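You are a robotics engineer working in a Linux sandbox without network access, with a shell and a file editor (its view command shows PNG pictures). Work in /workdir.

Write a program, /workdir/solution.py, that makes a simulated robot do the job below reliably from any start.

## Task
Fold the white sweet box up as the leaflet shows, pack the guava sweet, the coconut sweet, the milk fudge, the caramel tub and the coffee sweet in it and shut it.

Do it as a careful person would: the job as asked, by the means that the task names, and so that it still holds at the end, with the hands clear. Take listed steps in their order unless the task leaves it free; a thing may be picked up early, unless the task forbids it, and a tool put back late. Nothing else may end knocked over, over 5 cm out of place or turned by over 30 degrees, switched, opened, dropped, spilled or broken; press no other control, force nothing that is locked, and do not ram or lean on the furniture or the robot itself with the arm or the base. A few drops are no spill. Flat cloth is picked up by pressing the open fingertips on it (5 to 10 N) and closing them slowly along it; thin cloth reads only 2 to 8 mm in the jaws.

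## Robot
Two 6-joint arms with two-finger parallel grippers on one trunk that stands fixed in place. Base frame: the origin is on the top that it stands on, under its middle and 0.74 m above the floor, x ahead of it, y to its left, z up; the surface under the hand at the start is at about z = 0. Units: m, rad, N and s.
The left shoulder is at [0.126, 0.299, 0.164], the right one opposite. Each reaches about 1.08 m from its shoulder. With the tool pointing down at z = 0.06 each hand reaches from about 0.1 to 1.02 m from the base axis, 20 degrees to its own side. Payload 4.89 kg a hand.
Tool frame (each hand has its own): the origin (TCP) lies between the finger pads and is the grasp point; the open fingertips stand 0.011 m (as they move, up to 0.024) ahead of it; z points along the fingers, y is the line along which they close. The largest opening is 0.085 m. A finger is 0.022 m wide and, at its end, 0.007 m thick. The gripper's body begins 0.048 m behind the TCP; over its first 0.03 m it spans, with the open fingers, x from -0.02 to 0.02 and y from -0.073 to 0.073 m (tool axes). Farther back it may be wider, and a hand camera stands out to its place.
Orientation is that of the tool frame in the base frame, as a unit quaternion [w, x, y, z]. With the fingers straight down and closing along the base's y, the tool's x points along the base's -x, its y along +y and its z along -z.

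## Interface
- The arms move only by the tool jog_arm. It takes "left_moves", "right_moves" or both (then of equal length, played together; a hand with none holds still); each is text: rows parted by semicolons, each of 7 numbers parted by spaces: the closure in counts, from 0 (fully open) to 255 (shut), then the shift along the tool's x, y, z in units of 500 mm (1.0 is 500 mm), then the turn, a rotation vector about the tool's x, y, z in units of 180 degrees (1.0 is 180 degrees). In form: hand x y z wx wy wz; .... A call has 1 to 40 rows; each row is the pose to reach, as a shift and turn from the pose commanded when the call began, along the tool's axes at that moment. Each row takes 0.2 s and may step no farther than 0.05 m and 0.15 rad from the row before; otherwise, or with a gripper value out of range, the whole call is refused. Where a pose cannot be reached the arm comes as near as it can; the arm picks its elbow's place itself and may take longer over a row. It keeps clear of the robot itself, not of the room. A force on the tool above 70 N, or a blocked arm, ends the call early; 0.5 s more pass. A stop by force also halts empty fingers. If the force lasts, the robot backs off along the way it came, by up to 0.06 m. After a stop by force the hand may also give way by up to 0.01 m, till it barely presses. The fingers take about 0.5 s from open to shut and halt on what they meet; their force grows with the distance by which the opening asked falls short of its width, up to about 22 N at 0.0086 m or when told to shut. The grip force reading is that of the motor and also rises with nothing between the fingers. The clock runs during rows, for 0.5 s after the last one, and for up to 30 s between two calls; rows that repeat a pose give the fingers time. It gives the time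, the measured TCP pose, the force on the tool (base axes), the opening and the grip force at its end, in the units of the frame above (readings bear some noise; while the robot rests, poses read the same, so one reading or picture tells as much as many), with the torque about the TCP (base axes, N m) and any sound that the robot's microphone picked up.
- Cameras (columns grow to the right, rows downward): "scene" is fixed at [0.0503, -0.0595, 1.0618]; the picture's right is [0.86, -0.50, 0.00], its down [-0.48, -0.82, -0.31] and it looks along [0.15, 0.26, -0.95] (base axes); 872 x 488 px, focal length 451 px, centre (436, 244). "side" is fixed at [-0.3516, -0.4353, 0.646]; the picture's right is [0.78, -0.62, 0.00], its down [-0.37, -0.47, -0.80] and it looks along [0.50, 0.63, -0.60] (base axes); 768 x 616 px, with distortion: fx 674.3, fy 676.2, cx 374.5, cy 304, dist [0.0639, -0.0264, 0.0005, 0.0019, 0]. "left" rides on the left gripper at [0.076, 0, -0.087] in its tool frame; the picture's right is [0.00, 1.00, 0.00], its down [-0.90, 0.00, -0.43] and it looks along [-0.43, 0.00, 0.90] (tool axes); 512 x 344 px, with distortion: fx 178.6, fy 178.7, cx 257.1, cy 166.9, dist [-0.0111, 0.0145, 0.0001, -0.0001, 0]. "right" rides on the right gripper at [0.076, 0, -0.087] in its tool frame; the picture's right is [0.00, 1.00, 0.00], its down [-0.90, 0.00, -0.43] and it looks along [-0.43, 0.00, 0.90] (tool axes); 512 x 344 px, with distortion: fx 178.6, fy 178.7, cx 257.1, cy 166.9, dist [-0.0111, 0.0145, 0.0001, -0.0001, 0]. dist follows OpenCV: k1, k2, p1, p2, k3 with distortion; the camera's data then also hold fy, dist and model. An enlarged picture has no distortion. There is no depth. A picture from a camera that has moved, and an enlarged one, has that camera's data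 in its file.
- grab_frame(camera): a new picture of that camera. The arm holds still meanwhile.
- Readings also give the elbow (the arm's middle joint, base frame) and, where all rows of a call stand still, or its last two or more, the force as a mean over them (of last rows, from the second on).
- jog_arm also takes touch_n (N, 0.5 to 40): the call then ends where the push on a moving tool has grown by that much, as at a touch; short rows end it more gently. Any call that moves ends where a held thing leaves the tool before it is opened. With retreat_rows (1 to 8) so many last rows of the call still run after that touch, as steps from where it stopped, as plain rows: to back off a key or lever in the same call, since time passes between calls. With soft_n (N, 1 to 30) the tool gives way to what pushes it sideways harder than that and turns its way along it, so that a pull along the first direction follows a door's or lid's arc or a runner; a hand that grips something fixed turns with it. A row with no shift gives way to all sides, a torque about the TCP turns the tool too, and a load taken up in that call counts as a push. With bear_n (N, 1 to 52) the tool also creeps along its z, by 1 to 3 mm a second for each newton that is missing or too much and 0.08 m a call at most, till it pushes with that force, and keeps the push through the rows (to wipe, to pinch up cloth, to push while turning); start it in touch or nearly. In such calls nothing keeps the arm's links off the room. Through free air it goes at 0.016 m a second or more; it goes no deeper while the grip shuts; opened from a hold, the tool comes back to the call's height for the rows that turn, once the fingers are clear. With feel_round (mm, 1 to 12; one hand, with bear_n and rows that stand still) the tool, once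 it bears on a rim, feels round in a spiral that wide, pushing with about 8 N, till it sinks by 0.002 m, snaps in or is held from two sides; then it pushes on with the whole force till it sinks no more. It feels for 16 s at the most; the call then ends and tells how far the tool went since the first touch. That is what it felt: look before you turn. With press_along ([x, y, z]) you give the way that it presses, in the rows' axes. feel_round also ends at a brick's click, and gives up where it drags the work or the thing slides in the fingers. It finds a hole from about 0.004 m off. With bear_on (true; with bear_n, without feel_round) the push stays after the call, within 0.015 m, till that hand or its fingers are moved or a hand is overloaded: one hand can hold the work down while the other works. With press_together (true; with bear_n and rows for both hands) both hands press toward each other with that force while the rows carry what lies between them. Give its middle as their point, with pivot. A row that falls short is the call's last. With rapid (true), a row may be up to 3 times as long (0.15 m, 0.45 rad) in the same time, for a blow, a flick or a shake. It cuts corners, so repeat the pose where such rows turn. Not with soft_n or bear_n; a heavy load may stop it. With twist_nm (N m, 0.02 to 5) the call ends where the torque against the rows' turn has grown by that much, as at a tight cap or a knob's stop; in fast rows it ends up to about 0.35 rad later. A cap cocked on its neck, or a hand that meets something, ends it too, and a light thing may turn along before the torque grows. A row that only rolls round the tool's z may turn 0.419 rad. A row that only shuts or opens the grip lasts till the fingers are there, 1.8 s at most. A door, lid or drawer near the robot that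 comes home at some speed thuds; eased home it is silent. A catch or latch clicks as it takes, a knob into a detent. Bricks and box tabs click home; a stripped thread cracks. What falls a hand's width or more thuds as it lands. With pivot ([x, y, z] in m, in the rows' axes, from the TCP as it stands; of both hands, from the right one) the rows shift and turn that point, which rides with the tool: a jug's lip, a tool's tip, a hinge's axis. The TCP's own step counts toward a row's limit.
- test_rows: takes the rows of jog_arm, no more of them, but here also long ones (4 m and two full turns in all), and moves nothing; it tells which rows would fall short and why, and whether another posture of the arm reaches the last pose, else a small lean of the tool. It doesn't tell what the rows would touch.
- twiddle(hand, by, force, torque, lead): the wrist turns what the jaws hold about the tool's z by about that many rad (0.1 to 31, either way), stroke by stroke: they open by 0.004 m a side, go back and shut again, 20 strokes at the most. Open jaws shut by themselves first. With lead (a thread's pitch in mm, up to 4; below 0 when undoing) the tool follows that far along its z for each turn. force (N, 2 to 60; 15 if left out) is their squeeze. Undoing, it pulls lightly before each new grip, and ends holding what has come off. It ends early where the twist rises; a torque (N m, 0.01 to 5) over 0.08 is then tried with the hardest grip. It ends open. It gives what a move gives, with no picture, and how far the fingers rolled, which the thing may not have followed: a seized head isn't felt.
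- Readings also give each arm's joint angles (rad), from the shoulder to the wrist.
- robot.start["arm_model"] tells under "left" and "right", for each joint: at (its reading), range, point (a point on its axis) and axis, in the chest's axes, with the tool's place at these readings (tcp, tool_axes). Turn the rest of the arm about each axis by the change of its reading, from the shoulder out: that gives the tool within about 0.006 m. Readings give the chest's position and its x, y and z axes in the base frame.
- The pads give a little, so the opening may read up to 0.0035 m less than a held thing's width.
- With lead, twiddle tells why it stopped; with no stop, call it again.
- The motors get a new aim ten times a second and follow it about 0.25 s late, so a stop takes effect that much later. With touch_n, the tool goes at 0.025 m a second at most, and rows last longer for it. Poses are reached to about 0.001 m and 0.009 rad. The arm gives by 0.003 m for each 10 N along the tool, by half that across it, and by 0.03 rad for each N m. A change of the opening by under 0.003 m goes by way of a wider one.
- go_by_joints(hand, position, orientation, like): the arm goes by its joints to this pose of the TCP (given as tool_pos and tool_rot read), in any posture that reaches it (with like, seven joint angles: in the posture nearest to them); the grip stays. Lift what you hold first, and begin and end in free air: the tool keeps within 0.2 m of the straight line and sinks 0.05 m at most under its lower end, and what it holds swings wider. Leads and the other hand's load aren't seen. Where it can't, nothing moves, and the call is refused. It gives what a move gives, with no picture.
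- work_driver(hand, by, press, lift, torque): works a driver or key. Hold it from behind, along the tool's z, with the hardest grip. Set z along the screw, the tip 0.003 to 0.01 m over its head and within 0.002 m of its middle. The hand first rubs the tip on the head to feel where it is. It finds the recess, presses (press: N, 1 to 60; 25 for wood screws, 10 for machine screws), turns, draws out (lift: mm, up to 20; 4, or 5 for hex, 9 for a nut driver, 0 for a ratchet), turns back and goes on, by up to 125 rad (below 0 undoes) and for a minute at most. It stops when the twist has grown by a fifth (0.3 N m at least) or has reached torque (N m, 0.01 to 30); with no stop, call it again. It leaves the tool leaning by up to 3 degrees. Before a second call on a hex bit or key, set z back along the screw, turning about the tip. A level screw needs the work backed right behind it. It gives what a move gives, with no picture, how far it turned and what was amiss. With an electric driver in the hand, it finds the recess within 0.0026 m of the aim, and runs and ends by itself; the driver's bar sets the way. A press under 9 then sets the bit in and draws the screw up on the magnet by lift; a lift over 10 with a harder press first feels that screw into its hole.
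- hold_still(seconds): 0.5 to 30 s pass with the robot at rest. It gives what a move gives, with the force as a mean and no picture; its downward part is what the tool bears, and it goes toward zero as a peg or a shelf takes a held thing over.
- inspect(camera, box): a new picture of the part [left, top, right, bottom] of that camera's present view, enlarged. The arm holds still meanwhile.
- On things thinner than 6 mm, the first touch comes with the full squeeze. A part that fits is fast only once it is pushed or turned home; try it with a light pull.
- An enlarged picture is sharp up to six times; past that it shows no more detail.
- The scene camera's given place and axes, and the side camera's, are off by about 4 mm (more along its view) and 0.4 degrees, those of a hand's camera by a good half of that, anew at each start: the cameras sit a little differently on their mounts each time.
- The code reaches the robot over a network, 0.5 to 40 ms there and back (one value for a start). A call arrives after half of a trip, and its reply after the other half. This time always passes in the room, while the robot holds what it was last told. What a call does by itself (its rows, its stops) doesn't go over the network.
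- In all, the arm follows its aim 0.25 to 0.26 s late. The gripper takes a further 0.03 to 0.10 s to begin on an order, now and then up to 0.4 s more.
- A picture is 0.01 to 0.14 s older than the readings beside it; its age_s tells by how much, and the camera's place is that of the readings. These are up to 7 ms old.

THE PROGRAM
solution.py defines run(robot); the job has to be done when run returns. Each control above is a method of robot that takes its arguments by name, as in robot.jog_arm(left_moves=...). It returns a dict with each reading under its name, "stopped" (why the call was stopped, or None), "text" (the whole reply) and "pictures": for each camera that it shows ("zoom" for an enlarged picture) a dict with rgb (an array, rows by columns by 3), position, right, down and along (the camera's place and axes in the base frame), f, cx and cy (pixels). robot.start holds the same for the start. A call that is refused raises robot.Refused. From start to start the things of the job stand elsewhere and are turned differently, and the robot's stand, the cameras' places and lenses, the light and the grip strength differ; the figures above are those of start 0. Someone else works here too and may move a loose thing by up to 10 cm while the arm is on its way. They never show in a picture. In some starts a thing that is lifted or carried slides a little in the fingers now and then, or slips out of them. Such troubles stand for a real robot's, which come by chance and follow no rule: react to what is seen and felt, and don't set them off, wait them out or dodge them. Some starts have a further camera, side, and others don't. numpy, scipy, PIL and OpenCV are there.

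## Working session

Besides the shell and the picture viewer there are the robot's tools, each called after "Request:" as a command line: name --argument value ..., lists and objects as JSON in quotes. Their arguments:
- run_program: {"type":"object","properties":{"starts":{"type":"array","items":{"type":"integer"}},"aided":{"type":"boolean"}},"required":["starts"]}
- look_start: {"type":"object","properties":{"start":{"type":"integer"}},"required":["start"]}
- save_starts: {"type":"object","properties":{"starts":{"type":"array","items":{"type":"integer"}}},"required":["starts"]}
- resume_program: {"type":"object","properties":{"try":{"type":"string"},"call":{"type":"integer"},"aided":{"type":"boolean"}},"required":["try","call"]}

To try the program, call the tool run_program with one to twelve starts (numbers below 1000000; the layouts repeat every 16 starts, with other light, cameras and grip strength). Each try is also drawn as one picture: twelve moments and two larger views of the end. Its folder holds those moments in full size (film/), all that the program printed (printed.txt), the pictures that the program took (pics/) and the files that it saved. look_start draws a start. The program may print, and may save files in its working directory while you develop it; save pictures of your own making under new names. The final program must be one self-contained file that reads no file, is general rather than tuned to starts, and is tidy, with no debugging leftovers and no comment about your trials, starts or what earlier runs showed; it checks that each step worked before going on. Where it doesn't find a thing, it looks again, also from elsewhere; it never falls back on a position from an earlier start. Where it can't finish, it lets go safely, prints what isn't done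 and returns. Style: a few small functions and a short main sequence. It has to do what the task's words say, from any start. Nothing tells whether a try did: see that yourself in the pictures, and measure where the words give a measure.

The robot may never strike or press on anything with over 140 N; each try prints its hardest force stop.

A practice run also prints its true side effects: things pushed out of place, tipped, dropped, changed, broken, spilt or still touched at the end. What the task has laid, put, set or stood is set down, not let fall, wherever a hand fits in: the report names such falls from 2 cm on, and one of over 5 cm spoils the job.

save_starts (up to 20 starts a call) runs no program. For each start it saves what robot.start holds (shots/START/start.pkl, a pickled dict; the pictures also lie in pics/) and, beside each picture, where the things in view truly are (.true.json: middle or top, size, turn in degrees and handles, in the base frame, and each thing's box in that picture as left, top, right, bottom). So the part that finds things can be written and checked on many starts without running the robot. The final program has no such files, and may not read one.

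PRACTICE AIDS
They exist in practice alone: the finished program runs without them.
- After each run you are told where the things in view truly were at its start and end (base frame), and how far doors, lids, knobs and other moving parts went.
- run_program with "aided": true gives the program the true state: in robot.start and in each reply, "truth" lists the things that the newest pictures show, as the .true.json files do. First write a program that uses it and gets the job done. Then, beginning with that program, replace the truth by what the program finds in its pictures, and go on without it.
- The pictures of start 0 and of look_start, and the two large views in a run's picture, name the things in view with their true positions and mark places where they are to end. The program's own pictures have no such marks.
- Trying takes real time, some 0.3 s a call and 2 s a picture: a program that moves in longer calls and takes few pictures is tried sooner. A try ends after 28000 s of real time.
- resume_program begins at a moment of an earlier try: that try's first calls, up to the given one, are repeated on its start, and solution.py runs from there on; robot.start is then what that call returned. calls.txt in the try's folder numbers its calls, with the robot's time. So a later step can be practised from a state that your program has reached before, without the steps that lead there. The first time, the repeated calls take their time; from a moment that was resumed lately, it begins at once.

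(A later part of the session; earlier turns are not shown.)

```bash
cd /workdir; cat dev/p1.py
```

```text
OTHER={'left':'right','right':'left'}
YAW={'left':-90,'right':90}
SIDE={'left':-1,'right':1}
class Frame:
    """origin in m, yaw in degrees; points are given in mm"""
    def __init__(s,x,y,yaw): s.c=np.array([x,y,0.]); s.yaw=yaw; s.B=rz(yaw)
    def P(s,*p): return s.c+s.B@np.array(p,float)*0.001
    def inv(s,P): return s.B.T@(np.asarray(P)-s.c)*1000
    def sub(s,x,y,yaw): return Frame(*s.P(x,y,0)[:2],s.yaw+yaw)
    def tool(s,x,y,z,yaw=0,lx=0,ly=0,w=0,g=None):
        R=s.B@Rot.from_rotvec(np.radians([-ly,lx,0])).as_matrix()@rz(yaw)@DOWN
        drop=0.011*abs(R[2,0])+0.0042*abs(R[2,1])
        return s.P(x,y,z)+Z*drop-R[:,2]*tip(w/1000),R,counts(w/1000) if g is None else g
WORLD=Frame(0,0,0)
def see(b):
    t=thing(b.last,'white sweet box'); return Frame(*t['centre'][:2],(t['yaw']-180+180)%360-180)
def tipof(b,h):
    p,R=b.pose(h); return p+R[:,2]*tip(b.last[h+'_grip_width'])
def wait_pose(h,box): return WORLD.tool(-190,200,120,-90,-10) if h=='left' else WORLD.tool(215,130,130,90,5)
HOLD={'left':(-35,12,-25,-25,0),'right':(30,-25,160,24,-10)}
def hold(b,h,box,spec=None,depth=6.5):
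    x,y,yaw,lx,ly=spec or HOLD[h]; F=Frame(*box.P(x,y,0)[:2],0); T=lambda z:F.tool(0,0,z,yaw,lx,ly)
    p,R,g=T(3); d=R[:,2]/-R[2,2]*[0.75,0.75,1]*0.001
    b.go(h,T(85),T(10),T(7),T(5),T(3),(p+2*d,),(p+4*d,),(p+(3+depth)*d,),(None,)); b.say('hold',h)
def rise(b,h,z=0.085):
    b.go(h,(b.cmd[h][0]+Z*z,))
def aside(b,h,box,z=0.085):
    b.go(h,(b.cmd[h][0]+Z*z,),wait_pose(h,box))
def lift_edge(b,h,F,L,yaw,side,top=60):
    """F: origin on the hinge, x outward. returns the frame corrected by touch"""
    T=lambda r,z,lean=-3:F.tool(r+4.6,0,z,yaw,lean,side)
    b.go(h,T(L+7,70),T(L+7,8),T(L+7,5),T(L+7,3),T(L+7,1),T(L+7,-0.3),(None,)); z=-0.3
    for i in range(4):
        if b.force(h)[2]>1.2: break
        z-=0.6; b.go(h,T(L+7,z),(None,),(None,))
    b.say('down',h)
    r=L-2
    for i in range(6):
        b.go(h,T(r,z),(None,),(None,),step=0.003); f=(F.B.T@b.force(h))[0]
        if f>8: break
        r-=(12-f)/4
    b.say('edge',h); cmd=r
    r=F.inv(tipof(b,h))[0]-4.6; log('edge at',round(r-L,1),'cmd',round(cmd-L,1),'f',round(f,1),'z',z)
    F=F.sub(r-L,0,0)
    b.go(h,*[T(L*np.cos(t)-3,L*np.sin(t)*0.97+z) for t in np.radians([0,2,5,9,14,20,27,33])],(None,)); b.say('first',h)
    b.go(h,T(L+4,L*0.4),T(L+4,1.5),T(L-1,1.5),step=0.015); b.say('again',h)
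    b.go(h,*[T(L*np.cos(t)-3,L*(np.sin(t)-0.2)+1.5) for t in np.radians([12,16,22,30,40,50,top])],(None,)); b.say('second',h)
    return F
def fold_wall(b,h,box,y,side,lean,angle=150):
    sx=SIDE[h]; F=box.sub(sx*91.5,y,0 if sx>0 else 180)
    F2=lift_edge(b,h,F,49,90,side*sx); shift=F2.c-F.c
    a=np.radians(angle); T=lambda r,z,lean:F2.tool(r+4.6,0,z,90,lean,side*sx)
    b.go(h,T(-15,33,lean),T(-35,24,lean),T(-41,14,lean),T(-43,9,lean),T(-43,6,lean),(None,),(None,),(None,),step=0.012); b.say('over',h)
    if h=='left': b.r.hold_still(seconds=10)
    else: b.go(h,*[T(-35,24,lean),T(-41,14,lean),T(-43,9,lean),T(-43,6,lean),(None,)]*3,step=0.012); b.say('over',h)
    b.go(h,T(-35,24,lean),T(-12,34,lean),T(12,36,lean),T(12,75,lean),step=0.02); b.say('set',h)
    return Frame(*(box.c+shift)[:2],box.yaw)
def fold_ear(b,h,box,sy,ly,lx,gap=8):
    sx=SIDE[h]
    T=lambda u,v,w,z=9,k=0:box.tool(sx*(91.5-u+w/2),sy*(81+v),z,YAW[h],sx*lx*k,ly,w)
    b.go(h,T(-56,38,8,75,1),(None,),T(-56,38,8,k=1))
    b.go(h,T(-32,44,8,k=1),T(-8,46,20,k=1),T(14,42,38,k=1),T(34,26,60,k=1),T(33,8,60,k=.6),step=0.012); b.say('s2',h)
    b.go(h,T(31,-10,58,k=.2),T(26,-27,52),(None,),step=0.012); b.say('swept',h)
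    b.go(h,T(gap-3+10,-27,gap+20),T(gap-3+3,-27,gap+6),T(gap-3,-27,gap),(None,),(None,),(None,)); b.say('pinched',h)
    b.go(h,T(19,-27,24),T(34,-27,38),T(50,-25,52),(None,),T(49,-25,52,44),T(40,-22,52,52),T(36,-15,52,75),step=0.015); b.say('ear',h)
class Grasp:
    def __init__(s,b,h,box,y,ly,lean):
        s.b,s.h,s.box,s.lean,s.y,s.ly=b,h,box,lean,y,ly
        b.go(h,s.T(box,85,40),(None,),s.T(box,22,40),s.T(box,22,20),s.T(box,22,8),s.T(box,22,3,255),(None,),(None,)); b.say('pinch',h)
    def T(s,F,r,w,g=None,lean=None,out=0):
        lean=s.lean if lean is None else lean; sx=SIDE[s.h]; a=np.radians(lean)
        p,R,g=F.tool(0,0,0,YAW[s.h],0,s.ly,w,g); Q=F.B@ry(sx*lean)@F.B.T
        return F.P(sx*(91.5+out),s.y,1.5)+Q@(p-F.c+Z*r/1000),Q@R,g
    def carry(s,*targets,lean=None):
        way=[]; box=s.box
        for t in targets:
            n=1+int(abs(t.yaw-box.yaw)/6)
            way+=[Frame(*(box.c+(t.c-box.c)*k/n)[:2],box.yaw+(t.yaw-box.yaw)*k/n) for k in range(1,n+1)]; box=t
        lean=s.lean if lean is None else lean
        s.b.go(s.h,*[s.T(F,22,3,255,l) for F,l in zip(way,np.linspace(s.lean,lean,len(way)+1)[1:])],(None,),step=0.015); s.b.say('carried',s.h); s.box=box; s.lean=lean
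        return box
    def release(s):
        o=10-s.lean/2; s.b.go(s.h,s.T(s.box,22,12),s.T(s.box,22,44,out=o),(None,),s.T(s.box,85,44,out=o)); s.b.say('left it',s.h)
def drag(b):
    for i in range(5):
        box=see(b); goal=np.array([min(box.c[0],0.03),0.19+0.0012*box.yaw,0]); d=goal-box.c
        if np.linalg.norm(d)<0.008: return box
        hold(b,'right',box,depth=1)
        b.go('right',(b.cmd['right'][0]+d/0.8,),(None,),step=0.012); b.say('drag','right')
        rise(b,'right',0.02)
def stage1(b):
    b.go('left',WORLD.tool(330,270,250,0),WORLD.tool(100,150,220,-30),WORLD.tool(-100,170,170,-60),wait_pose('left',0))
    b.go('right',wait_pose('right',0))
    box=drag(b)
    hold(b,'right',box); box=fold_wall(b,'left',box,27,-13,8); aside(b,'right',box)
    g=Grasp(b,'left',box,-18,-10,8); box=g.carry(Frame(0.03,0.192,0)); g.release()
    hold(b,'left',box); box=fold_wall(b,'right',box,-45,0,3)
    return box
def stage2(b,box):
    b.go('left',(b.cmd['left'][0]-b.cmd['left'][1][:,2]*0.005,)); fold_ear(b,'right',box,-1,0,12)
    aside(b,'left',box); g=Grasp(b,'right',box,35,8,20)
    fold_ear(b,'left',box,-1,3,15)
    box=g.carry(Frame(0.03,0.153,0))
    fold_ear(b,'left',box,1,-10,15)
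    b.go('left',wait_pose('left',0),WORLD.tool(-250,330,150,-90,-10))
    box=g.carry(Frame(0.02,0.195,-15),Frame(0,0.195,-45),Frame(0.01,0.195,-70),Frame(0.03,0.205,-90),lean=3)
    g.release(); b.go('right',WORLD.tool(200,100,100,0))
    hold(b,'left',box,HOLDB)
    fold_ear(b,'right',box,1,10,10)
    return box
HOLDB=(-10,-66,-88,-37,0)
def front(b,box):
    h='right'; F=box.sub(12,84,90); L=104
    T=lambda r,z,roll=0,bias=-5,y=0:F.tool(r+5.4,y,z,90+bias,-2,roll)
    b.go(h,T(L+7,70),(None,),T(L+7,8),T(L+7,5),T(L+7,3),T(L+7,1),T(L+7,-0.3),(None,)); z=-0.3
    for i in range(4):
        if b.force(h)[2]>1.2: break
        z-=0.6; b.go(h,T(L+7,z),(None,),(None,))
    r=L-1
    for i in range(8):
        b.go(h,T(r,z),(None,),(None,),step=0.003); f=(F.B.T@b.force(h))[0]
        if f>6: break
        r-=(9-f)/3
    e=F.inv(tipof(b,h))[0]-5.4; log('edge at',round(e-L,1),'cmd',round(r-L,1),'f',round(f,1),'z',z)
    F=F.sub(e-L,0,0); r-=e-L
    b.go(h,T(r,z+1,10),T(r,z+2,20),T(r-0.5,z+3,30),(None,),(None,)); b.say('rolled',h)
    for ts in ((8,12,16),(20,25,30),(36,42,48),(54,60,66)):
        way=[]
        for t in ts:
            a=np.radians(t); c=a+np.radians(min(t,22))
            way.append(T(r-L+51*np.cos(a)+53*np.cos(c)+1.5*np.sin(c),z+51*np.sin(a)+53*np.sin(c)-11,30,0))
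        b.go(h,*way,(None,),step=0.008); b.say(f'up{t}',h)
    return F
def roll_over(b,F):
    h='right'
    def T(r,z,w=0,lean=0,g=None):
        R=F.B@ry(lean)@rz(90)@DOWN
        return F.P(r,0,z)+F.B@ry(lean)@[w/2000,0,0]-R[:,2]*tip(w/1000),R,counts(w/1000) if g is None else g
    b.go(h,T(10,86),T(-11,84,0,8),T(-27,77,0,12),(None,),step=0.01); b.say('up',h)
    b.go(h,*[T(-27,77,w,12-w/10) for w in range(6,49,6)],(None,)); b.say('open',h)
    for r,z,w,lean in ((-33,68.7,48,7),(-36.5,56,48,6),(-35.6,43.4,42,4),(-30.5,32,35,2),(-22.3,23.4,26,0),(-12.6,18.3,15,0)):
        b.go(h,T(r,z,w,lean),(None,),step=0.006); b.say(f'at{r}',h)
        if b.last['stopped'] or b.force(h)[2]>22: return
    b.go(h,T(-7,17,9,0,255),(None,),(None,),(None,)); b.say('squeeze',h)
    b.go(h,T(-18,17,30),(None,),(None,),(None,)); b.say('open',h)
    b.go(h,T(-18,75,30),T(40,120,30)); b.say('up',h)
```

```bash
cd /workdir; cat dev/p2.py
```

```text
def grab_front(b,box,x=40,lean=20):
    T=lambda z,w,g=None:box.tool(x,81,z,180,lean,0,w,g)
    b.go('right',T(80,40),(None,),T(18,40),T(18,16),T(18,9,255),(None,),(None,)); b.say('front','right')
def drop_front(b,box,x=40,lean=20):
    T=lambda z,w,g=None:box.tool(x,81,z,180,lean,0,w,g)
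    b.go('right',T(18,36),(None,),T(80,36)); b.say('let go','right')
def lid_frame(box,back,bend):
    a=np.radians(back); return box.P(0,-84-49*np.cos(a),1.5+49*np.sin(a)),box.B@rx(-back-bend)
def jaws(at,z,y,w,g=None):
    return at-z*tip(w/1000),np.column_stack([np.cross(y,z),y,z]),counts(w/1000) if g is None else g
def on_flap(box,back,bend,fold,r,w,g=None,x=0):
    o,Q=lid_frame(box,back,bend); K=Q@rx(-fold)
    return jaws(o+Q@[x/1000,-0.158,0]-K[:,1]*r/1000,K[:,1],K[:,2],w,g)
def on_wing(box,back,bend,sx,fold,out,w,g=None,r=36,tilt=10):
    o,Q=lid_frame(box,back,bend); K=Q@ry(-sx*fold); z=K@rz(sx*tilt)[:,1]
    return jaws(o+Q@[sx*0.088,-0.116,0]+K[:,0]*sx*r/1000-z*out/1000,z,-sx*K[:,2],w,g)
def raise_lid(b,box):
    h='left'; T=lambda *a:on_flap(box,*a)
    b.go(h,T(0,0,0,70,60),(None,),T(0,0,0,18,60),T(0,0,0,18,3,255),(None,),(None,)); b.say('flap',h)
    for seg in ((10,20,30,40,50),(60,70,80,90)):
        b.go(h,*[T(a,min(a/2,14),min(0,51-a),18,3,255) for a in seg],(None,),step=0.03); b.say(f'lid{seg[-1]}',h)
    b.r.hold_still(seconds=3)
    b.go(h,*[T(a,(a-40)/5+4,min(0,51-a),18,3,255) for a in (80,70,60,50,45)],(None,),step=0.03); b.say('back',h)
    b.go(h,T(45,5,0,18,85),(None,),T(45,5,0,70,85)); b.say('free',h)
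def fold_wing(b,box,sx,top=158,dwell=12):
    h='left'; T=lambda *a:on_wing(box,45,5,sx,*a)
    b.go(h,T(0,95,85),(None,),T(0,0,85),T(0,0,3,255),(None,),(None,)); b.say('wing',h)
    for seg in (range(8,129,8),(136,),(144,),(151,),(top,)):
        b.go(h,*[T(a,0,3,255) for a in seg],(None,),turn=0.14); b.say(f'roll{seg[-1]}',h)
    b.r.hold_still(seconds=dwell)
    b.go(h,*[T(a,0,3,255) for a in range(top-8,105,-8)],(None,),turn=0.14); b.say('back',h)
    b.go(h,T(102,0,30),T(94,0,30),(None,),T(94,95,30)); b.say('free',h)
def fold_flap(b,box,top=100,dwell=3):
    h='left'; T=lambda back,*a:on_flap(box,back,3,*a,x=40)
    b.go(h,T(42,0,75,85),T(42,-32,70,85),(None,),T(42,-32,22,85),T(42,-32,22,3,255),(None,),(None,)); b.say('flap',h)
    b.go(h,*[T(np.interp(a,(40,top),(42,28)),a,22,3,255) for a in np.linspace(-24,top,18)],(None,),turn=0.14); b.say('bent',h)
    b.r.hold_still(seconds=dwell)
    b.go(h,*[T(np.interp(a,(65,top),(38,28)),a,22,3,255) for a in np.linspace(top,65,6)],T(38,60,22,40),(None,),T(38,60,75,40)); b.say('free',h)
SWEETS=('guava sweet','coffee sweet','coconut sweet','milk fudge','caramel tub')
def pack(b,box,name,slot,lean,where):
    h='right'; t=where[name]; c=t['centre']; width=t['size'][1]*1000
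    turn=0 if name in ('coconut sweet','caramel tub') else (t['yaw']+90+45)%90-45
    F=Frame(c[0],c[1],turn-90); T=lambda z,w,g=None:F.tool(0,0,z,0,lean,0,w,g)
    b.go(h,T(100,width+22),(None,),T(11.5,width+22),T(11.5,width,255),(None,),(None,)); b.say('grip '+name,h)
    G=box.sub(*slot,0); U=lambda z,w,g=None:G.tool(0,0,z,0,lean,0,w,g)
    b.go(h,T(95,width,255),U(95,width,255),(None,),(None,),(None,)); b.say('above',h)
    b.go(h,U(20,width,255),U(10,width,255),U(7,width,255),U(6,width,255),(None,)); b.say('down',h)
    b.go(h,U(6,width+7),(None,),(None,),U(95,width+7)); b.say('up',h)
def push_lid(box,back,bend,along,rise,gap=0,x=0):
    o,Q=lid_frame(box,back,bend); K=box.B@rx(-rise)
    p=o+Q@[x/1000,-along/1000,-(1.5+gap)/1000]; inc=np.radians(back+bend-rise)
    return jaws(p-Q[:,2]*0.0042*abs(np.cos(inc)),K[:,1],K[:,2],0)
def on_lid(box,slope,a,tilt,w,out=0):
    o,Q=lid_frame(box,88,92-slope); K=Q@rx(tilt)
    return jaws(o+Q@[0,(a-158)/1000,-0.0015]+K[:,2]*w/2000-K[:,1]*out/1000,K[:,1],K[:,2],w)
def fork(box,slope,fold,tilt,out=0,r=24):
    t,c=np.radians([tilt,tilt+fold]); a=-r*np.cos(c)/np.cos(t)
    return on_lid(box,slope,a,tilt,a*np.sin(t)+r*np.sin(c)+3,out)
def lower_lid(b,box):
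    h='left'; T=lambda *a:push_lid(box,*a)
    F=lambda y,z:box.tool(0,86+8.4+y,z,90,0,40)
    b.go('right',F(30,100),(None,),F(10,18),F(0,18),(None,)); b.say('fence','right')
    b.go(h,T(35,0,250,8,0),T(0,0,230,0,10),T(0,0,140,0,10),T(20,0,120,0),T(45,0,100,8),(None,)); b.say('behind',h)
    for seg in (((60,5),(75,10),(88,15),(90,25),(90,37)),((90,47),),((90,54),(90,60),(90,66))):
        b.go(h,*[T(back,bend,np.interp(bend,(25,66),(100,70)),8+(back+bend-45)*0.2) for back,bend in seg],(None,),step=0.015); b.say(f's{seg[-1]}',h); log('     R',b.force('right'))
        if np.linalg.norm(b.force(h))>12: return
    b.go('right',F(30,45),F(60,100),box.tool(0,130,125,0,0,10,60))
def tuck(b,box):
    h='right'; V=lambda *a,**k:fork(box,*a,**k)
    b.go(h,V(24,58,68,25),V(24,58,68,8),V(24,58,68,2),(None,)); b.say('on lid',h)
    B=lambda y,z:jaws(box.P(0,y,z),box.B@rx(-25)[:,1],box.B@rx(-25)[:,2],0)
    b.go('left',push_lid(box,90,66,50,30,12),B(-105,75),B(-100,36),B(-92,36),B(-88,36),(None,)); b.say('back fence','left')
    for a in ((23,60,67),(22,70,60),(21,82,51),(20,93,43),(19,103,36),(16,103,36),(13,103,36),(11.5,101,37)):
        b.go(h,V(*a),(None,),(None,)); b.say(f'v{a}',h); log('     L',b.force('left'))
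    b.go(h,on_lid(box,11,23,50,36),on_lid(box,10,24,70,36),on_lid(box,9,25,88,30),on_lid(box,9,25,88,0),(None,)); b.say('let flap go',h)
    for s in (5,2,0,-1):
        b.go(h,on_lid(box,s,25,90-s,0),(None,)); b.say(f'press{s}',h)
    b.r.hold_still(seconds=5)
    b.go('left',B(-120,40),B(-200,100)); b.say('off','left')
    b.go(h,on_lid(box,-1,25,91,0,20),(None,)); b.say('off',h); b.go(h,on_lid(box,-1,25,91,0,90)); b.say('off',h)
    b.last=b.r.hold_still(seconds=15); b.say('later',h)
```

```bash
cd /workdir; for f in e17 e18 e19 e24; do echo "#### $f"; cat dev/$f.py; done; cat last.sh
```

```text
#### e17

def run(robot):
    b=Bot(robot); box=see(b); F=box.sub(12,84,90); h='right'; press=b.cmd['left']
    def T(r,z,w=0,lean=0,g=None):
        R=F.B@ry(lean)@rz(90)@DOWN
        return F.P(r,0,z)+F.B@ry(lean)@[w/2000,0,0]-R[:,2]*tip(w/1000),R,counts(w/1000) if g is None else g
    def step(tag,*way):
        for i in range(3):
            b.play({h:b.path(h,list(way)+[(None,),(None,)],0.006),'left':b.path('left',[press])}); b.say(tag,h); log('     ',b.extra(),b.force('left'))
            if not b.last['stopped']: break
    for r,z,w in ((-27,22,31),(-27,13,31),(-24,8,27)):
        step(f'at{r}',T(r,z,w))
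    for bias in (0,1,2,4,6,8):
        w=b.last[h+'_grip_width']*1000
        step(f'bias{bias}',T(1.5-w+bias,7,w,0,255))
        if b.last[h+'_grip_width']<0.0095: break
    w=b.last[h+'_grip_width']*1000
    b.go(h,T(-16,8,30),(None,),(None,),(None,)); b.say('open',h); log('     ',b.extra())
    b.go(h,T(-18,75,30),T(40,120,30)); b.say('up',h)
    robot.grab_frame(camera='right'); robot.grab_frame(camera='left')
#### e18

def run(robot):
    b=Bot(robot); box=see(b); grab_front(b,box)
    rise(b,'left',0.09); b.go('left',WORLD.tool(-200,215,150,-90,-45),WORLD.tool(-330,205,100,-90,-70))
    box=Frame(0.03,0.195,-90); b.go('right',box.tool(40,81,18,180,20,0,9,255),(None,),step=0.01); b.say('carried','right')
    raise_lid(b,box); fold_wing(b,box,-1); fold_wing(b,box,1,145,10); fold_flap(b,box)
    robot.grab_frame(camera='left'); robot.grab_frame(camera='side')
#### e19

def run(robot):
    b=Bot(robot); box=Frame(0.03,0.195,-90); fold_flap(b,box)
    robot.grab_frame(camera='left'); robot.grab_frame(camera='side')
#### e24

def run(robot):
    b=Bot(robot); 
    box=Frame(0.1,0.195,-90); where={n:thing(b.last,n) or thing(robot.start,n) for n in SWEETS}
    b.go('left',WORLD.tool(-280,200,260,-90,-70))
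    b.go('right',box.tool(40,81,18,180,20,0,9,255),(None,),step=0.01); b.say('carried','right'); drop_front(b,box)
    b.go('right',WORLD.tool(250,150,130,0,0,0),WORLD.tool(280,200,130,-90,0,0))
    where={n:thing(b.last,n) or where[n] for n in SWEETS}
    for n,slot,lean in zip(SWEETS,((-30,28),(30,28),(-52,-29),(0,-29),(52,-29)),(20,10,20,10,0)): pack(b,box,n,slot,lean,where)
    if not hasattr(robot,'n') or not isinstance(robot.n,int): box=see(b)
    lower_lid(b,box); tuck(b,box)
    robot.grab_frame(camera='right'); robot.grab_frame(camera='side')
#!/bin/bash
# last.sh [n runs] [width] [grep]
cd /workdir; date; for d in $(ls -d runs/*/ | tail -${1:-1}); do echo $d; grep -E "${3:-.}" $d/log.txt | sed -E 's/ +/ /g; s/\[ /[/g' | sed -E "s/(rbe|lbe|rfe|lfe|rs|ls|fw|wt|iw)=(88|89|90|91|92|93);? ?//g" | cut -c1-${2:-200}; done
```

```bash
cd /workdir; cat dev/mock.py dev/tools.py dev/kin.py dev/side.py; ls shots/12 shots/12/pics; for f in e13 e14 e15 e16; do echo "#### $f"; cat dev/$f.py; done
```

```text
"""kinematic stand-in for the robot: reports rows with little clearance"""
import sys, pickle, importlib.util, traceback
sys.path.insert(0,'/workdir/dev')
import kin
from tools import *
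class Mock:
    class Refused(Exception): pass
    def __init__(s,i,lim=0.036):
        s.start=pickle.load(open(f'/workdir/shots/{i}/start.pkl','rb')); s.truth=list(truths(i).values()); s.start['truth']=s.truth
        s.P={h:(np.array(s.start[h+'_tool_pos']),qmat(s.start[h+'_tool_rot'])) for h in ('left','right')}
        s.w={h:0.085 for h in s.P}; s.q={h:kin.ik(h,*s.P[h]) for h in s.P}; s.t=0; s.lim=lim; s.mock=True; s.n=0; s.worst=[]
    def reply(s):
        r=dict(time=s.t,stopped=None,text='',truth=s.truth,pictures=s.start['pictures'])
        for h in s.P:
            r.update({h+'_tool_pos':list(s.P[h][0].round(4)),h+'_tool_rot':mquat(s.P[h][1]),h+'_contact_force':[0,0,0],h+'_torque':[0,0,0],h+'_grip_width':round(s.w[h],4),h+'_gripper_force':0,h+'_joint angles':kin.q7(s.q[h])})
        return r
    def jog_arm(s,left_moves=None,right_moves=None,**kw):
        rows={h:np.array([[float(v) for v in r.split()] for r in m.split(';')]) for h,m in (('left',left_moves),('right',right_moves)) if m}
        P0=dict(s.P); worst=(9,); s.n+=1
        n=len(next(iter(rows.values()))); assert n<=40
        if 'touch_n' in kw: n=max(1,int(n*0.6))
        for i in range(n):
            for h,r in rows.items():
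                p=P0[h][0]+P0[h][1]@r[i,1:4]*0.5; R=P0[h][1]@Rot.from_rotvec(r[i,4:]*np.pi).as_matrix()
                k=3 if kw.get('rapid') else 1
                rv=Rot.from_matrix(s.P[h][1].T@R).as_rotvec()
                assert np.linalg.norm(p-s.P[h][0])<=0.05*k and np.linalg.norm(rv)<=(0.419 if np.linalg.norm(rv[:2])<1e-3 else 0.15*k),'step'
                s.P[h]=(p,R); s.w[h]=0.085*(1-r[i,0]/255); q=kin.ik(h,p,R)
                if q is None: worst=min(worst,(-1,'noik',h,i,tuple(p.round(3))))
                else:
                    if np.abs(q-s.q[h]).max()>1.5: worst=min(worst,(-0.6,'jump J%d'%(np.abs(q-s.q[h]).argmax()+1),h,i,tuple(p.round(3))))
                    s.q[h]=q
            for h in rows:
                o='left' if h=='right' else 'right'
                c=kin.clear(h,s.q[h],s.w[h],other=kin.caps(o,s.q[o],s.w[o])); worst=min(worst,(round(float(c[0]),3),c[1],h,i,tuple(s.P[h][0].round(3))))
        s.t+=0.2*n+0.5
        if len(rows)==1 and 'right' in rows and max(P0['right'][0][2],s.P['right'][0][2])<0.03 and P0['right'][0][0]<0.17 and s.w['right']<0.001 and not kw and abs(P0['right'][0][2]-s.P['right'][0][2])<1e-4 and s.n<16:
            t=[t for t in s.truth if t['name']=='white sweet box'][0]; t['centre']=list(np.array(t['centre'])+0.8*(s.P['right'][0]-P0['right'][0]))
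        if worst[0]<s.lim:
            fr=[f'{f.name}:{f.lineno}' for f in traceback.extract_stack() if 'solution' in f.filename or 'sol_' in f.filename]
            print('TIGHT',s.n,str(worst).replace('np.float64',''),fr[:3]); s.worst.append(worst)
        r=s.reply(); r['stopped']='touch' if 'touch_n' in kw else None; return r
    def hold_still(s,seconds): s.t+=seconds; return s.reply()
    def grab_frame(s,camera): return s.reply()
    def inspect(s,camera,box): return s.reply()
class Cut(Exception): pass
def loadsol(path):
    spec=importlib.util.spec_from_file_location('sol',path); m=importlib.util.module_from_spec(spec); spec.loader.exec_module(m); return m
if __name__=='__main__':
    import os; os.chdir('/tmp')
    m=loadsol('/workdir/solution.py')
    for a in sys.argv[1:]:
        if ':' in a:      # run:call  -> state saved by the program
            d,n=a.split(':'); d=glob.glob(f'/workdir/runs/{d}*')[0]
            S=[json.loads(l) for l in open(d+'/states.txt')]; S=S[-1] if n=='end' else min(S,key=lambda r:abs(r['time']-float(n)))
            r=Mock(int(d.split('start')[-1])%16); r.start.update(S); r.truth=list({t["name"]:t for t in r.truth+(S.get("truth") or [])}.values()); r.start["truth"]=r.truth
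            r.P={h:(np.array(S[h+'_tool_pos']),qmat(S[h+'_tool_rot'])) for h in r.P}; r.q={h:kin.ik(h,*r.P[h]) for h in r.P}; r.w={h:S[h+'_grip_width'] for h in r.P}
        else: r=Mock(int(a))
        m.run(r); print('start',a,'time',round(r.t),'calls',r.n)
import sys, json, glob, pickle
sys.path.insert(0,'/workdir/dev')
from lib0 import *
def load(path):
    c=json.load(open(path.replace('.png','.json')))
    for k in ('position','right','down','along','dist'):
        if k in c: c[k]=np.array(c[k],float)
    c['rgb']=np.array(Image.open(path).convert('RGB')); return c
def ortho(cam,c,B,xr,yr,res,z=0.003):
    xs=np.arange(xr[0],xr[1],res); ys=np.arange(yr[0],yr[1],res)
    X,Y=np.meshgrid(xs,ys); P=np.stack([X,Y,0*X],-1)@B.T+[c[0],c[1],z]
    uv=project(cam,P).astype(np.float32)
    return cv2.remap(cam['rgb'],uv[...,0]-0.5,uv[...,1]-0.5,cv2.INTER_CUBIC), (uv[...,0]>2)&(uv[...,1]>2)&(uv[...,0]<cam['rgb'].shape[1]-2)&(uv[...,1]<cam['rgb'].shape[0]-2)
def montage(files,out,cols=3,w=None):
    ims=[Image.open(f).convert('RGB') for f in files]
    if w: ims=[i.resize((w,int(i.size[1]*w/i.size[0])),Image.LANCZOS) for i in ims]
    W=max(i.size[0] for i in ims); H=max(i.size[1] for i in ims)
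    M=Image.new('RGB',(W*cols,H*((len(ims)+cols-1)//cols)))
    from PIL import ImageDraw
    for k,(i,f) in enumerate(zip(ims,files)):
        ImageDraw.Draw(i).text((3,3),f.split('/')[-1],fill=(255,0,0)); M.paste(i,((k%cols)*W,(k//cols)*H))
    M.save(out)
HALF=[(0,-188),(31,-188),(33,-191),(65,-191),(67,-188),(85,-188),(88,-140),(88,-135),(93,-135),(93,-84),(94.5,-84),(94.5,-142),(128,-142),(138.5,-122),(138.5,-81),(140.5,-81),(140.5,81),(138.5,81),(138.5,117),(128,136.5),(94.5,136.5),(94.5,84),(92,84),(92,133),(88,133),(88,140),(98,143),(112,158),(128.5,184),(128.5,268),(88,284),(88,291),(83,291),(71,332),(0,332)]
OUT=np.array(HALF+[(-x,y) for x,y in HALF[::-1]])/1000
def truths(i):
    T={}
    for f in glob.glob(f'/workdir/shots/{i}/pics/*.true.json'):
        for t in json.load(open(f))['things']: T[t['name']]=t
    return T
import numpy as np
from lib0 import rx,ry,rz,DOWN,tip,unit,Z
M=np.diag([1.,-1,1])
LO=np.array([-2.967,-1.658,0.035,-1.152,-2.967,-3.054]); HI=np.array([2.967,1.955,2.862,4.765,2.967,3.054])
BASE=np.array([0.06,-0.42,0.164])
def Rx(a): c,s=np.cos(a),np.sin(a); return np.array([[1,0,0],[0,c,-s],[0,s,c]])
def Ry(a): c,s=np.cos(a),np.sin(a); return np.array([[c,0,s],[0,1,0],[-s,0,c]])
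def Rz(a): c,s=np.cos(a),np.sin(a); return np.array([[c,-s,0],[s,c,0],[0,0,1]])
def fk(h,q):
    A=Rz(q[0]); n=A[:,1]; S=BASE+0.138*n
    d1=A@[np.sin(q[1]),0,np.cos(q[1])]; d2=A@[np.sin(q[1]+q[2]),0,np.cos(q[1]+q[2])]
    E=S+0.425*d1-0.131*n; W1=E+0.392*d2; W2=W1+0.127*n
    P=A@Ry(q[1]+q[2]-q[3]); W=W2+0.1*P[:,0]
    R=P@Rx(-(q[4]-np.pi/2))@Rz(-q[5])@DOWN
    pts=dict(B=BASE,S=S,E=E,W1=W1,W2=W2,W=W,n=n,d1=d1,d2=d2,a=P[:,0],p=W+0.242*R[:,2])
    if h=='left': pts={k:M@v for k,v in pts.items()}; R=M@R@M
    pts['R']=R; return pts
def ik(h,p,R,flip=False):
    p=np.asarray(p,float)
    if h=='left': p=M@p; R=M@R@M
    W=p-0.242*R[:,2]-BASE; r=np.hypot(W[0],W[1])
    if r<0.1345: return None
    q1=np.arctan2(W[1],W[0])-np.arcsin(0.134/r)
    A=Rz(q1); Q=A.T@R@DOWN     # Ry(pitch) Rx(b) Rz(-q6)
    z=Q[:,2]; b=-np.arcsin(np.clip(z[1],-1,1)); pitch=np.arctan2(z[0],z[2])
    if flip: b=np.pi-b; pitch+=np.pi
    q5=(np.pi/2-b+np.pi)%(2*np.pi)-np.pi
    T=(Ry(pitch)@Rx(b)).T@Q; q6=-np.arctan2(T[1,0],T[0,0])
    w=A.T@W-0.1*Ry(pitch)[:,0]; d2=w[0]**2+w[2]**2
    c=(d2-0.425**2-0.392**2)/(2*0.425*0.392)
    if abs(c)>1: return None
    q3=np.arccos(c); q2=np.arctan2(w[0],w[2])-np.arctan2(0.392*np.sin(q3),0.425+0.392*c)
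    q4=(q2+q3-pitch-1.8+np.pi)%(2*np.pi)-np.pi+1.8
    return np.array([(q1+np.pi)%(2*np.pi)-np.pi,q2,q3,q4,q5,q6])
def caps(h,q,w=0.03):
    k=fk(h,q); n=k['n']; R=k['R']; p=k['p']; t=lambda *v:p+R@np.array(v)
    C={'base':(k['B']-[0,0,0.12],k['B']+[0,0,0.02],0.068),
       'shoulder':(k['S']-0.10*n,k['S']+0.02*n,0.062),
       'upper':(k['S'],k['S']+0.4*k['d1'],0.05),
       'elbow':(k['E']+0.02*n,k['E']+0.14*n,0.058),
       'fore':(k['E'],k['W1'],0.04),
       'w1':(k['W1']-0.02*n,k['W1']+0.12*n,0.041),
       'w2':(k['W2']-0.01*k['a'],k['W2']+0.11*k['a'],0.041),
       'w3':(k['W']-0.02*R[:,2],t(0,0,-0.10),0.041),
       'cam':(t(0.04,0,-0.11),t(0.08,0,-0.10),0.026),
       'palm':(t(0,-0.040-0.12*w,-0.065),t(0,0.040+0.12*w,-0.065),0.024),
       'knuck':(t(0,-w/2-0.015,-0.035),t(0,w/2+0.015,-0.035),0.017),
       'f1':(t(0,-w/2-.003,-0.02),t(0,-w/2-.003,tip(w)-0.01),0.011),'f2':(t(0,w/2+.003,-0.02),t(0,w/2+.003,tip(w)-0.01),0.011)}
    return C
POLE={'foot':(np.array([0,0,0.]),np.array([0,0,0.03]),0.052),'bracket':(np.array([-0.085,0,0.088]),np.array([0.04,0,0.088]),0.032),'tube':(np.array([0,0,0.1]),np.array([-0.2,0,0.94]),0.021)}
def segd(A,B):
    """min distances between two capsule sets"""
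    p1=np.array([c[0] for c in A.values()])[:,None]; d1=np.array([c[1] for c in A.values()])[:,None]-p1
    p2=np.array([c[0] for c in B.values()])[None]; d2=np.array([c[1] for c in B.values()])[None]-p2
    r=p1-p2; a=(d1*d1).sum(-1); e=(d2*d2).sum(-1); f=(d2*r).sum(-1); c=(d1*r).sum(-1); b=(d1*d2).sum(-1)
    s=np.clip((b*f-c*e)/np.maximum(a*e-b*b,1e-12),0,1); t=np.clip((b*s+f)/e,0,1); s=np.clip((b*t-c)/a,0,1)
    D=np.linalg.norm(r+d1*s[...,None]-d2*t[...,None],axis=-1)-np.array([c[2] for c in A.values()])[:,None]-np.array([c[2] for c in B.values()])[None]
    i,j=np.unravel_index(D.argmin(),D.shape); return D[i,j],list(A)[i]+'/'+list(B)[j]
def sub(C,*k): return {n:C[n] for n in k}
HAND=('w3','cam','palm','knuck','f1','f2')
def clear(h,q,w=0.03,other=None,extra=None):
    if q is None: return -1,'noik'
    m=np.minimum(q-LO,HI-q)
    if m.min()<0: return -0.5,'J%d'%(m.argmin()+1)
    C=caps(h,q,w)
    d,n=segd(C,POLE)
    out=[(d+0.03,n),segd(sub(C,'w1','w2',*HAND),sub(C,'base','shoulder','upper')),segd(sub(C,'cam','palm','knuck','f1','f2'),sub(C,'fore')),segd(sub(C,'cam','knuck','f1','f2'),sub(C,'w1'))]
    lo=min(((min(C[n][0][2],C[n][1][2])-C[n][2]+0.03),n+'/table') for n in ('w1','w2','w3','cam','palm')); out.append(lo)
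    if other is not None: d,n=segd(C,other); out.append((d,n+'(o)'))
    if extra is not None: out.append(segd(C,extra))
    return min(out)
def q6(j): return np.array([j[0],j[1],j[3],j[4],j[5],j[6]])
def q7(q): return [float(v) for v in (q[0],q[1],0,q[2],q[3],q[4],q[5])]
"""side view (world x,z) of lid, flap and fingers from states.txt: side.py run t0 t1 [hand]"""
import sys; sys.path.insert(0,'/workdir/dev')
from tools import *
from PIL import ImageDraw
def draw(S,hands,x0=-0.27,z1=0.25,k=1300,W=330,H=330):
    im=Image.new('RGB',(W,H),'white'); d=ImageDraw.Draw(im); px=lambda p:(float((p[0]-x0)*k),float((z1-p[2])*k))
    T={t['name'][16:]:t for t in S.get('truth') or [] if t['name'].startswith('white sweet box')}
    bx=T['']['centre'][0] if '' in T else 0.03; h0=np.array([bx-0.084,0,0.0015]); txt=''
    if 'lid' in T:
        l=T['lid']['now']; c=np.array(T['lid']['centre']); u=lambda a:np.array([-np.cos(np.radians(a)),0,np.sin(np.radians(a))])
        bw=min(np.arange(-5,95,0.25),key=lambda a:np.linalg.norm((h0+0.049*u(a)+0.079*u(a+l)-c)[[0,2]]))
        h1=h0+0.049*u(bw); h2=h1+0.158*u(bw+l); f=T['lid flap']['now'] if 'lid flap' in T else 0; h3=h2+0.041*u(bw+l+f)
        d.line([px(h0+[0.168,0,0.05]),px(h0+[0.168,0,0]),px(h0),px(h1),px(h2),px(h3)],fill='black',width=4); txt=f'bw{bw:.0f} l{l:.0f} f{f:.0f}'
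    for h in hands:
        p=np.array(S[h+'_tool_pos']); R=qmat(S[h+'_tool_rot']); w=S[h+'_grip_width']; t=p+R[:,2]*tip(w)
        for s in (-1,1):
            y=R[:,1]*s; d.polygon([px(t+y*w/2),px(t+y*(w/2+0.007)),px(t+y*(w/2+0.013)-R[:,2]*0.037),px(t+y*w/2-R[:,2]*0.037)],outline='red' if h=='left' else 'blue')
        txt+=f"\n{h[0]} F={np.array(S[h+'_contact_force'])} w={w}"
    d.text((3,3),f"{S['time']} "+txt,fill='blue'); return im
if __name__=='__main__':
    d=glob.glob(f'/workdir/runs/{sys.argv[1]}*')[0]; S=[json.loads(l) for l in open(d+'/states.txt')]
    S=[s for s in S if float(sys.argv[2])<=s['time']<=float(sys.argv[3])]; kw=eval('dict(%s)'%sys.argv[5]) if len(sys.argv)>5 else {}
    ims=[draw(s,(sys.argv[4] if len(sys.argv)>4 else 'left').split(','),**kw) for s in S]; W,H=ims[0].size
    M=Image.new('RGB',(W*5,H*((len(ims)+4)//5)),'white')
    for i,m in enumerate(ims): M.paste(m,(i%5*W,i//5*H))
    M.save(f'/workdir/pics/side{sys.argv[1]}.png')
shots/12:
pics
start.pkl

shots/12/pics:
000_left.json
000_left.png
000_left.true.json
000_right.json
000_right.png
000_right.true.json
000_scene.json
000_scene.png
000_scene.true.json
000_side.json
000_side.png
000_side.true.json
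#### e13
def run(robot):
    b=Bot(robot); c,B=box_of(b.last); h='right'
    b.cmd['left']=(b.cmd['left'][0]-Z*0.006,b.cmd['left'][1])
    b.go(h,(b.cmd[h][0]+[0.02,0,0.04],))
    def ear(sx,sy,a,z,s=0.040):
        a_=np.radians(a); d=np.array([-sx*np.sin(a_),sy*np.cos(a_),0]); n=np.array([-sx*np.cos(a_),-sy*np.sin(a_),0])
        R=blade(B@[1,0,0],0,0,MODE)
        hw=0.011*abs(B@n@R[:,0])+0.0045*abs(B@n@R[:,1])
        return c+B@(np.array([sx*0.0915,sy*0.081,0])+s*d-n*(0.0015+hw))+Z*z-R[:,2]*0.024,R,255
    MODE='x'
    for sy in (1,):
        b.go(h,ear(-1,sy,-55,0.07),ear(-1,sy,-55,0.028)); b.say('at',h)
        a=-55
        for t in (0,45,90,50,130,90,145,100,160,120,70):
            b.go(h,*[ear(-1,sy,x,0.028) for x in np.linspace(a,t,2+int(abs(t-a)/20))],(None,)); b.say(f'ear{t}',h); a=t
        b.go(h,ear(-1,sy,a,0.07))
    robot.grab_frame(camera='scene')
    # pole test
    b.go('left',(b.cmd['left'][0]+Z*0.1,),([-0.15,0.2,0.2],DOWN),([-0.3,0.35,0.25],rz(-45)@DOWN))
    R=rx(-15)@blade(B@[1,0,0],0,0,'y'); p=c+B@[-0.0915,-0.03,0.04]
    b.go(h,(p+Z*0.06,R,170),(p,),(p,R,255),(None,),(None,)); b.say('pinch',h)
    for q in ([0.12,0.13,0.04],[0.08,0.13,0.04],[0.04,0.13,0.04],[0.01,0.13,0.04],[0.01,0.11,0.04],[0.01,0.11,0.06],[0.01,0.11,0.08],[0.01,0.11,0.11],[0.01,0.11,0.15]):
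        b.go(h,(q,),(None,),(None,),step=0.02); b.say('mv',h)
        if q[2] in (0.04,0.11) and q[1]==0.11: robot.grab_frame(camera='side')
#### e14
def run(robot):
    b=Bot(robot); box=stage1(b); stage2(b,box); robot.grab_frame(camera='scene')
#### e15
def run(robot):
    b=Bot(robot); box=Frame(0.0335,0.187,0); b.cmd['left']=(b.cmd['left'][0]-Z*0.007,b.cmd['left'][1]); stage2(b,box); robot.grab_frame(camera='scene')
#### e16
def run(robot):
    b=Bot(robot); box=stage1(b); box=stage2(b,box); F=front(b,box); roll_over(b,F); robot.grab_frame(camera='right')
```

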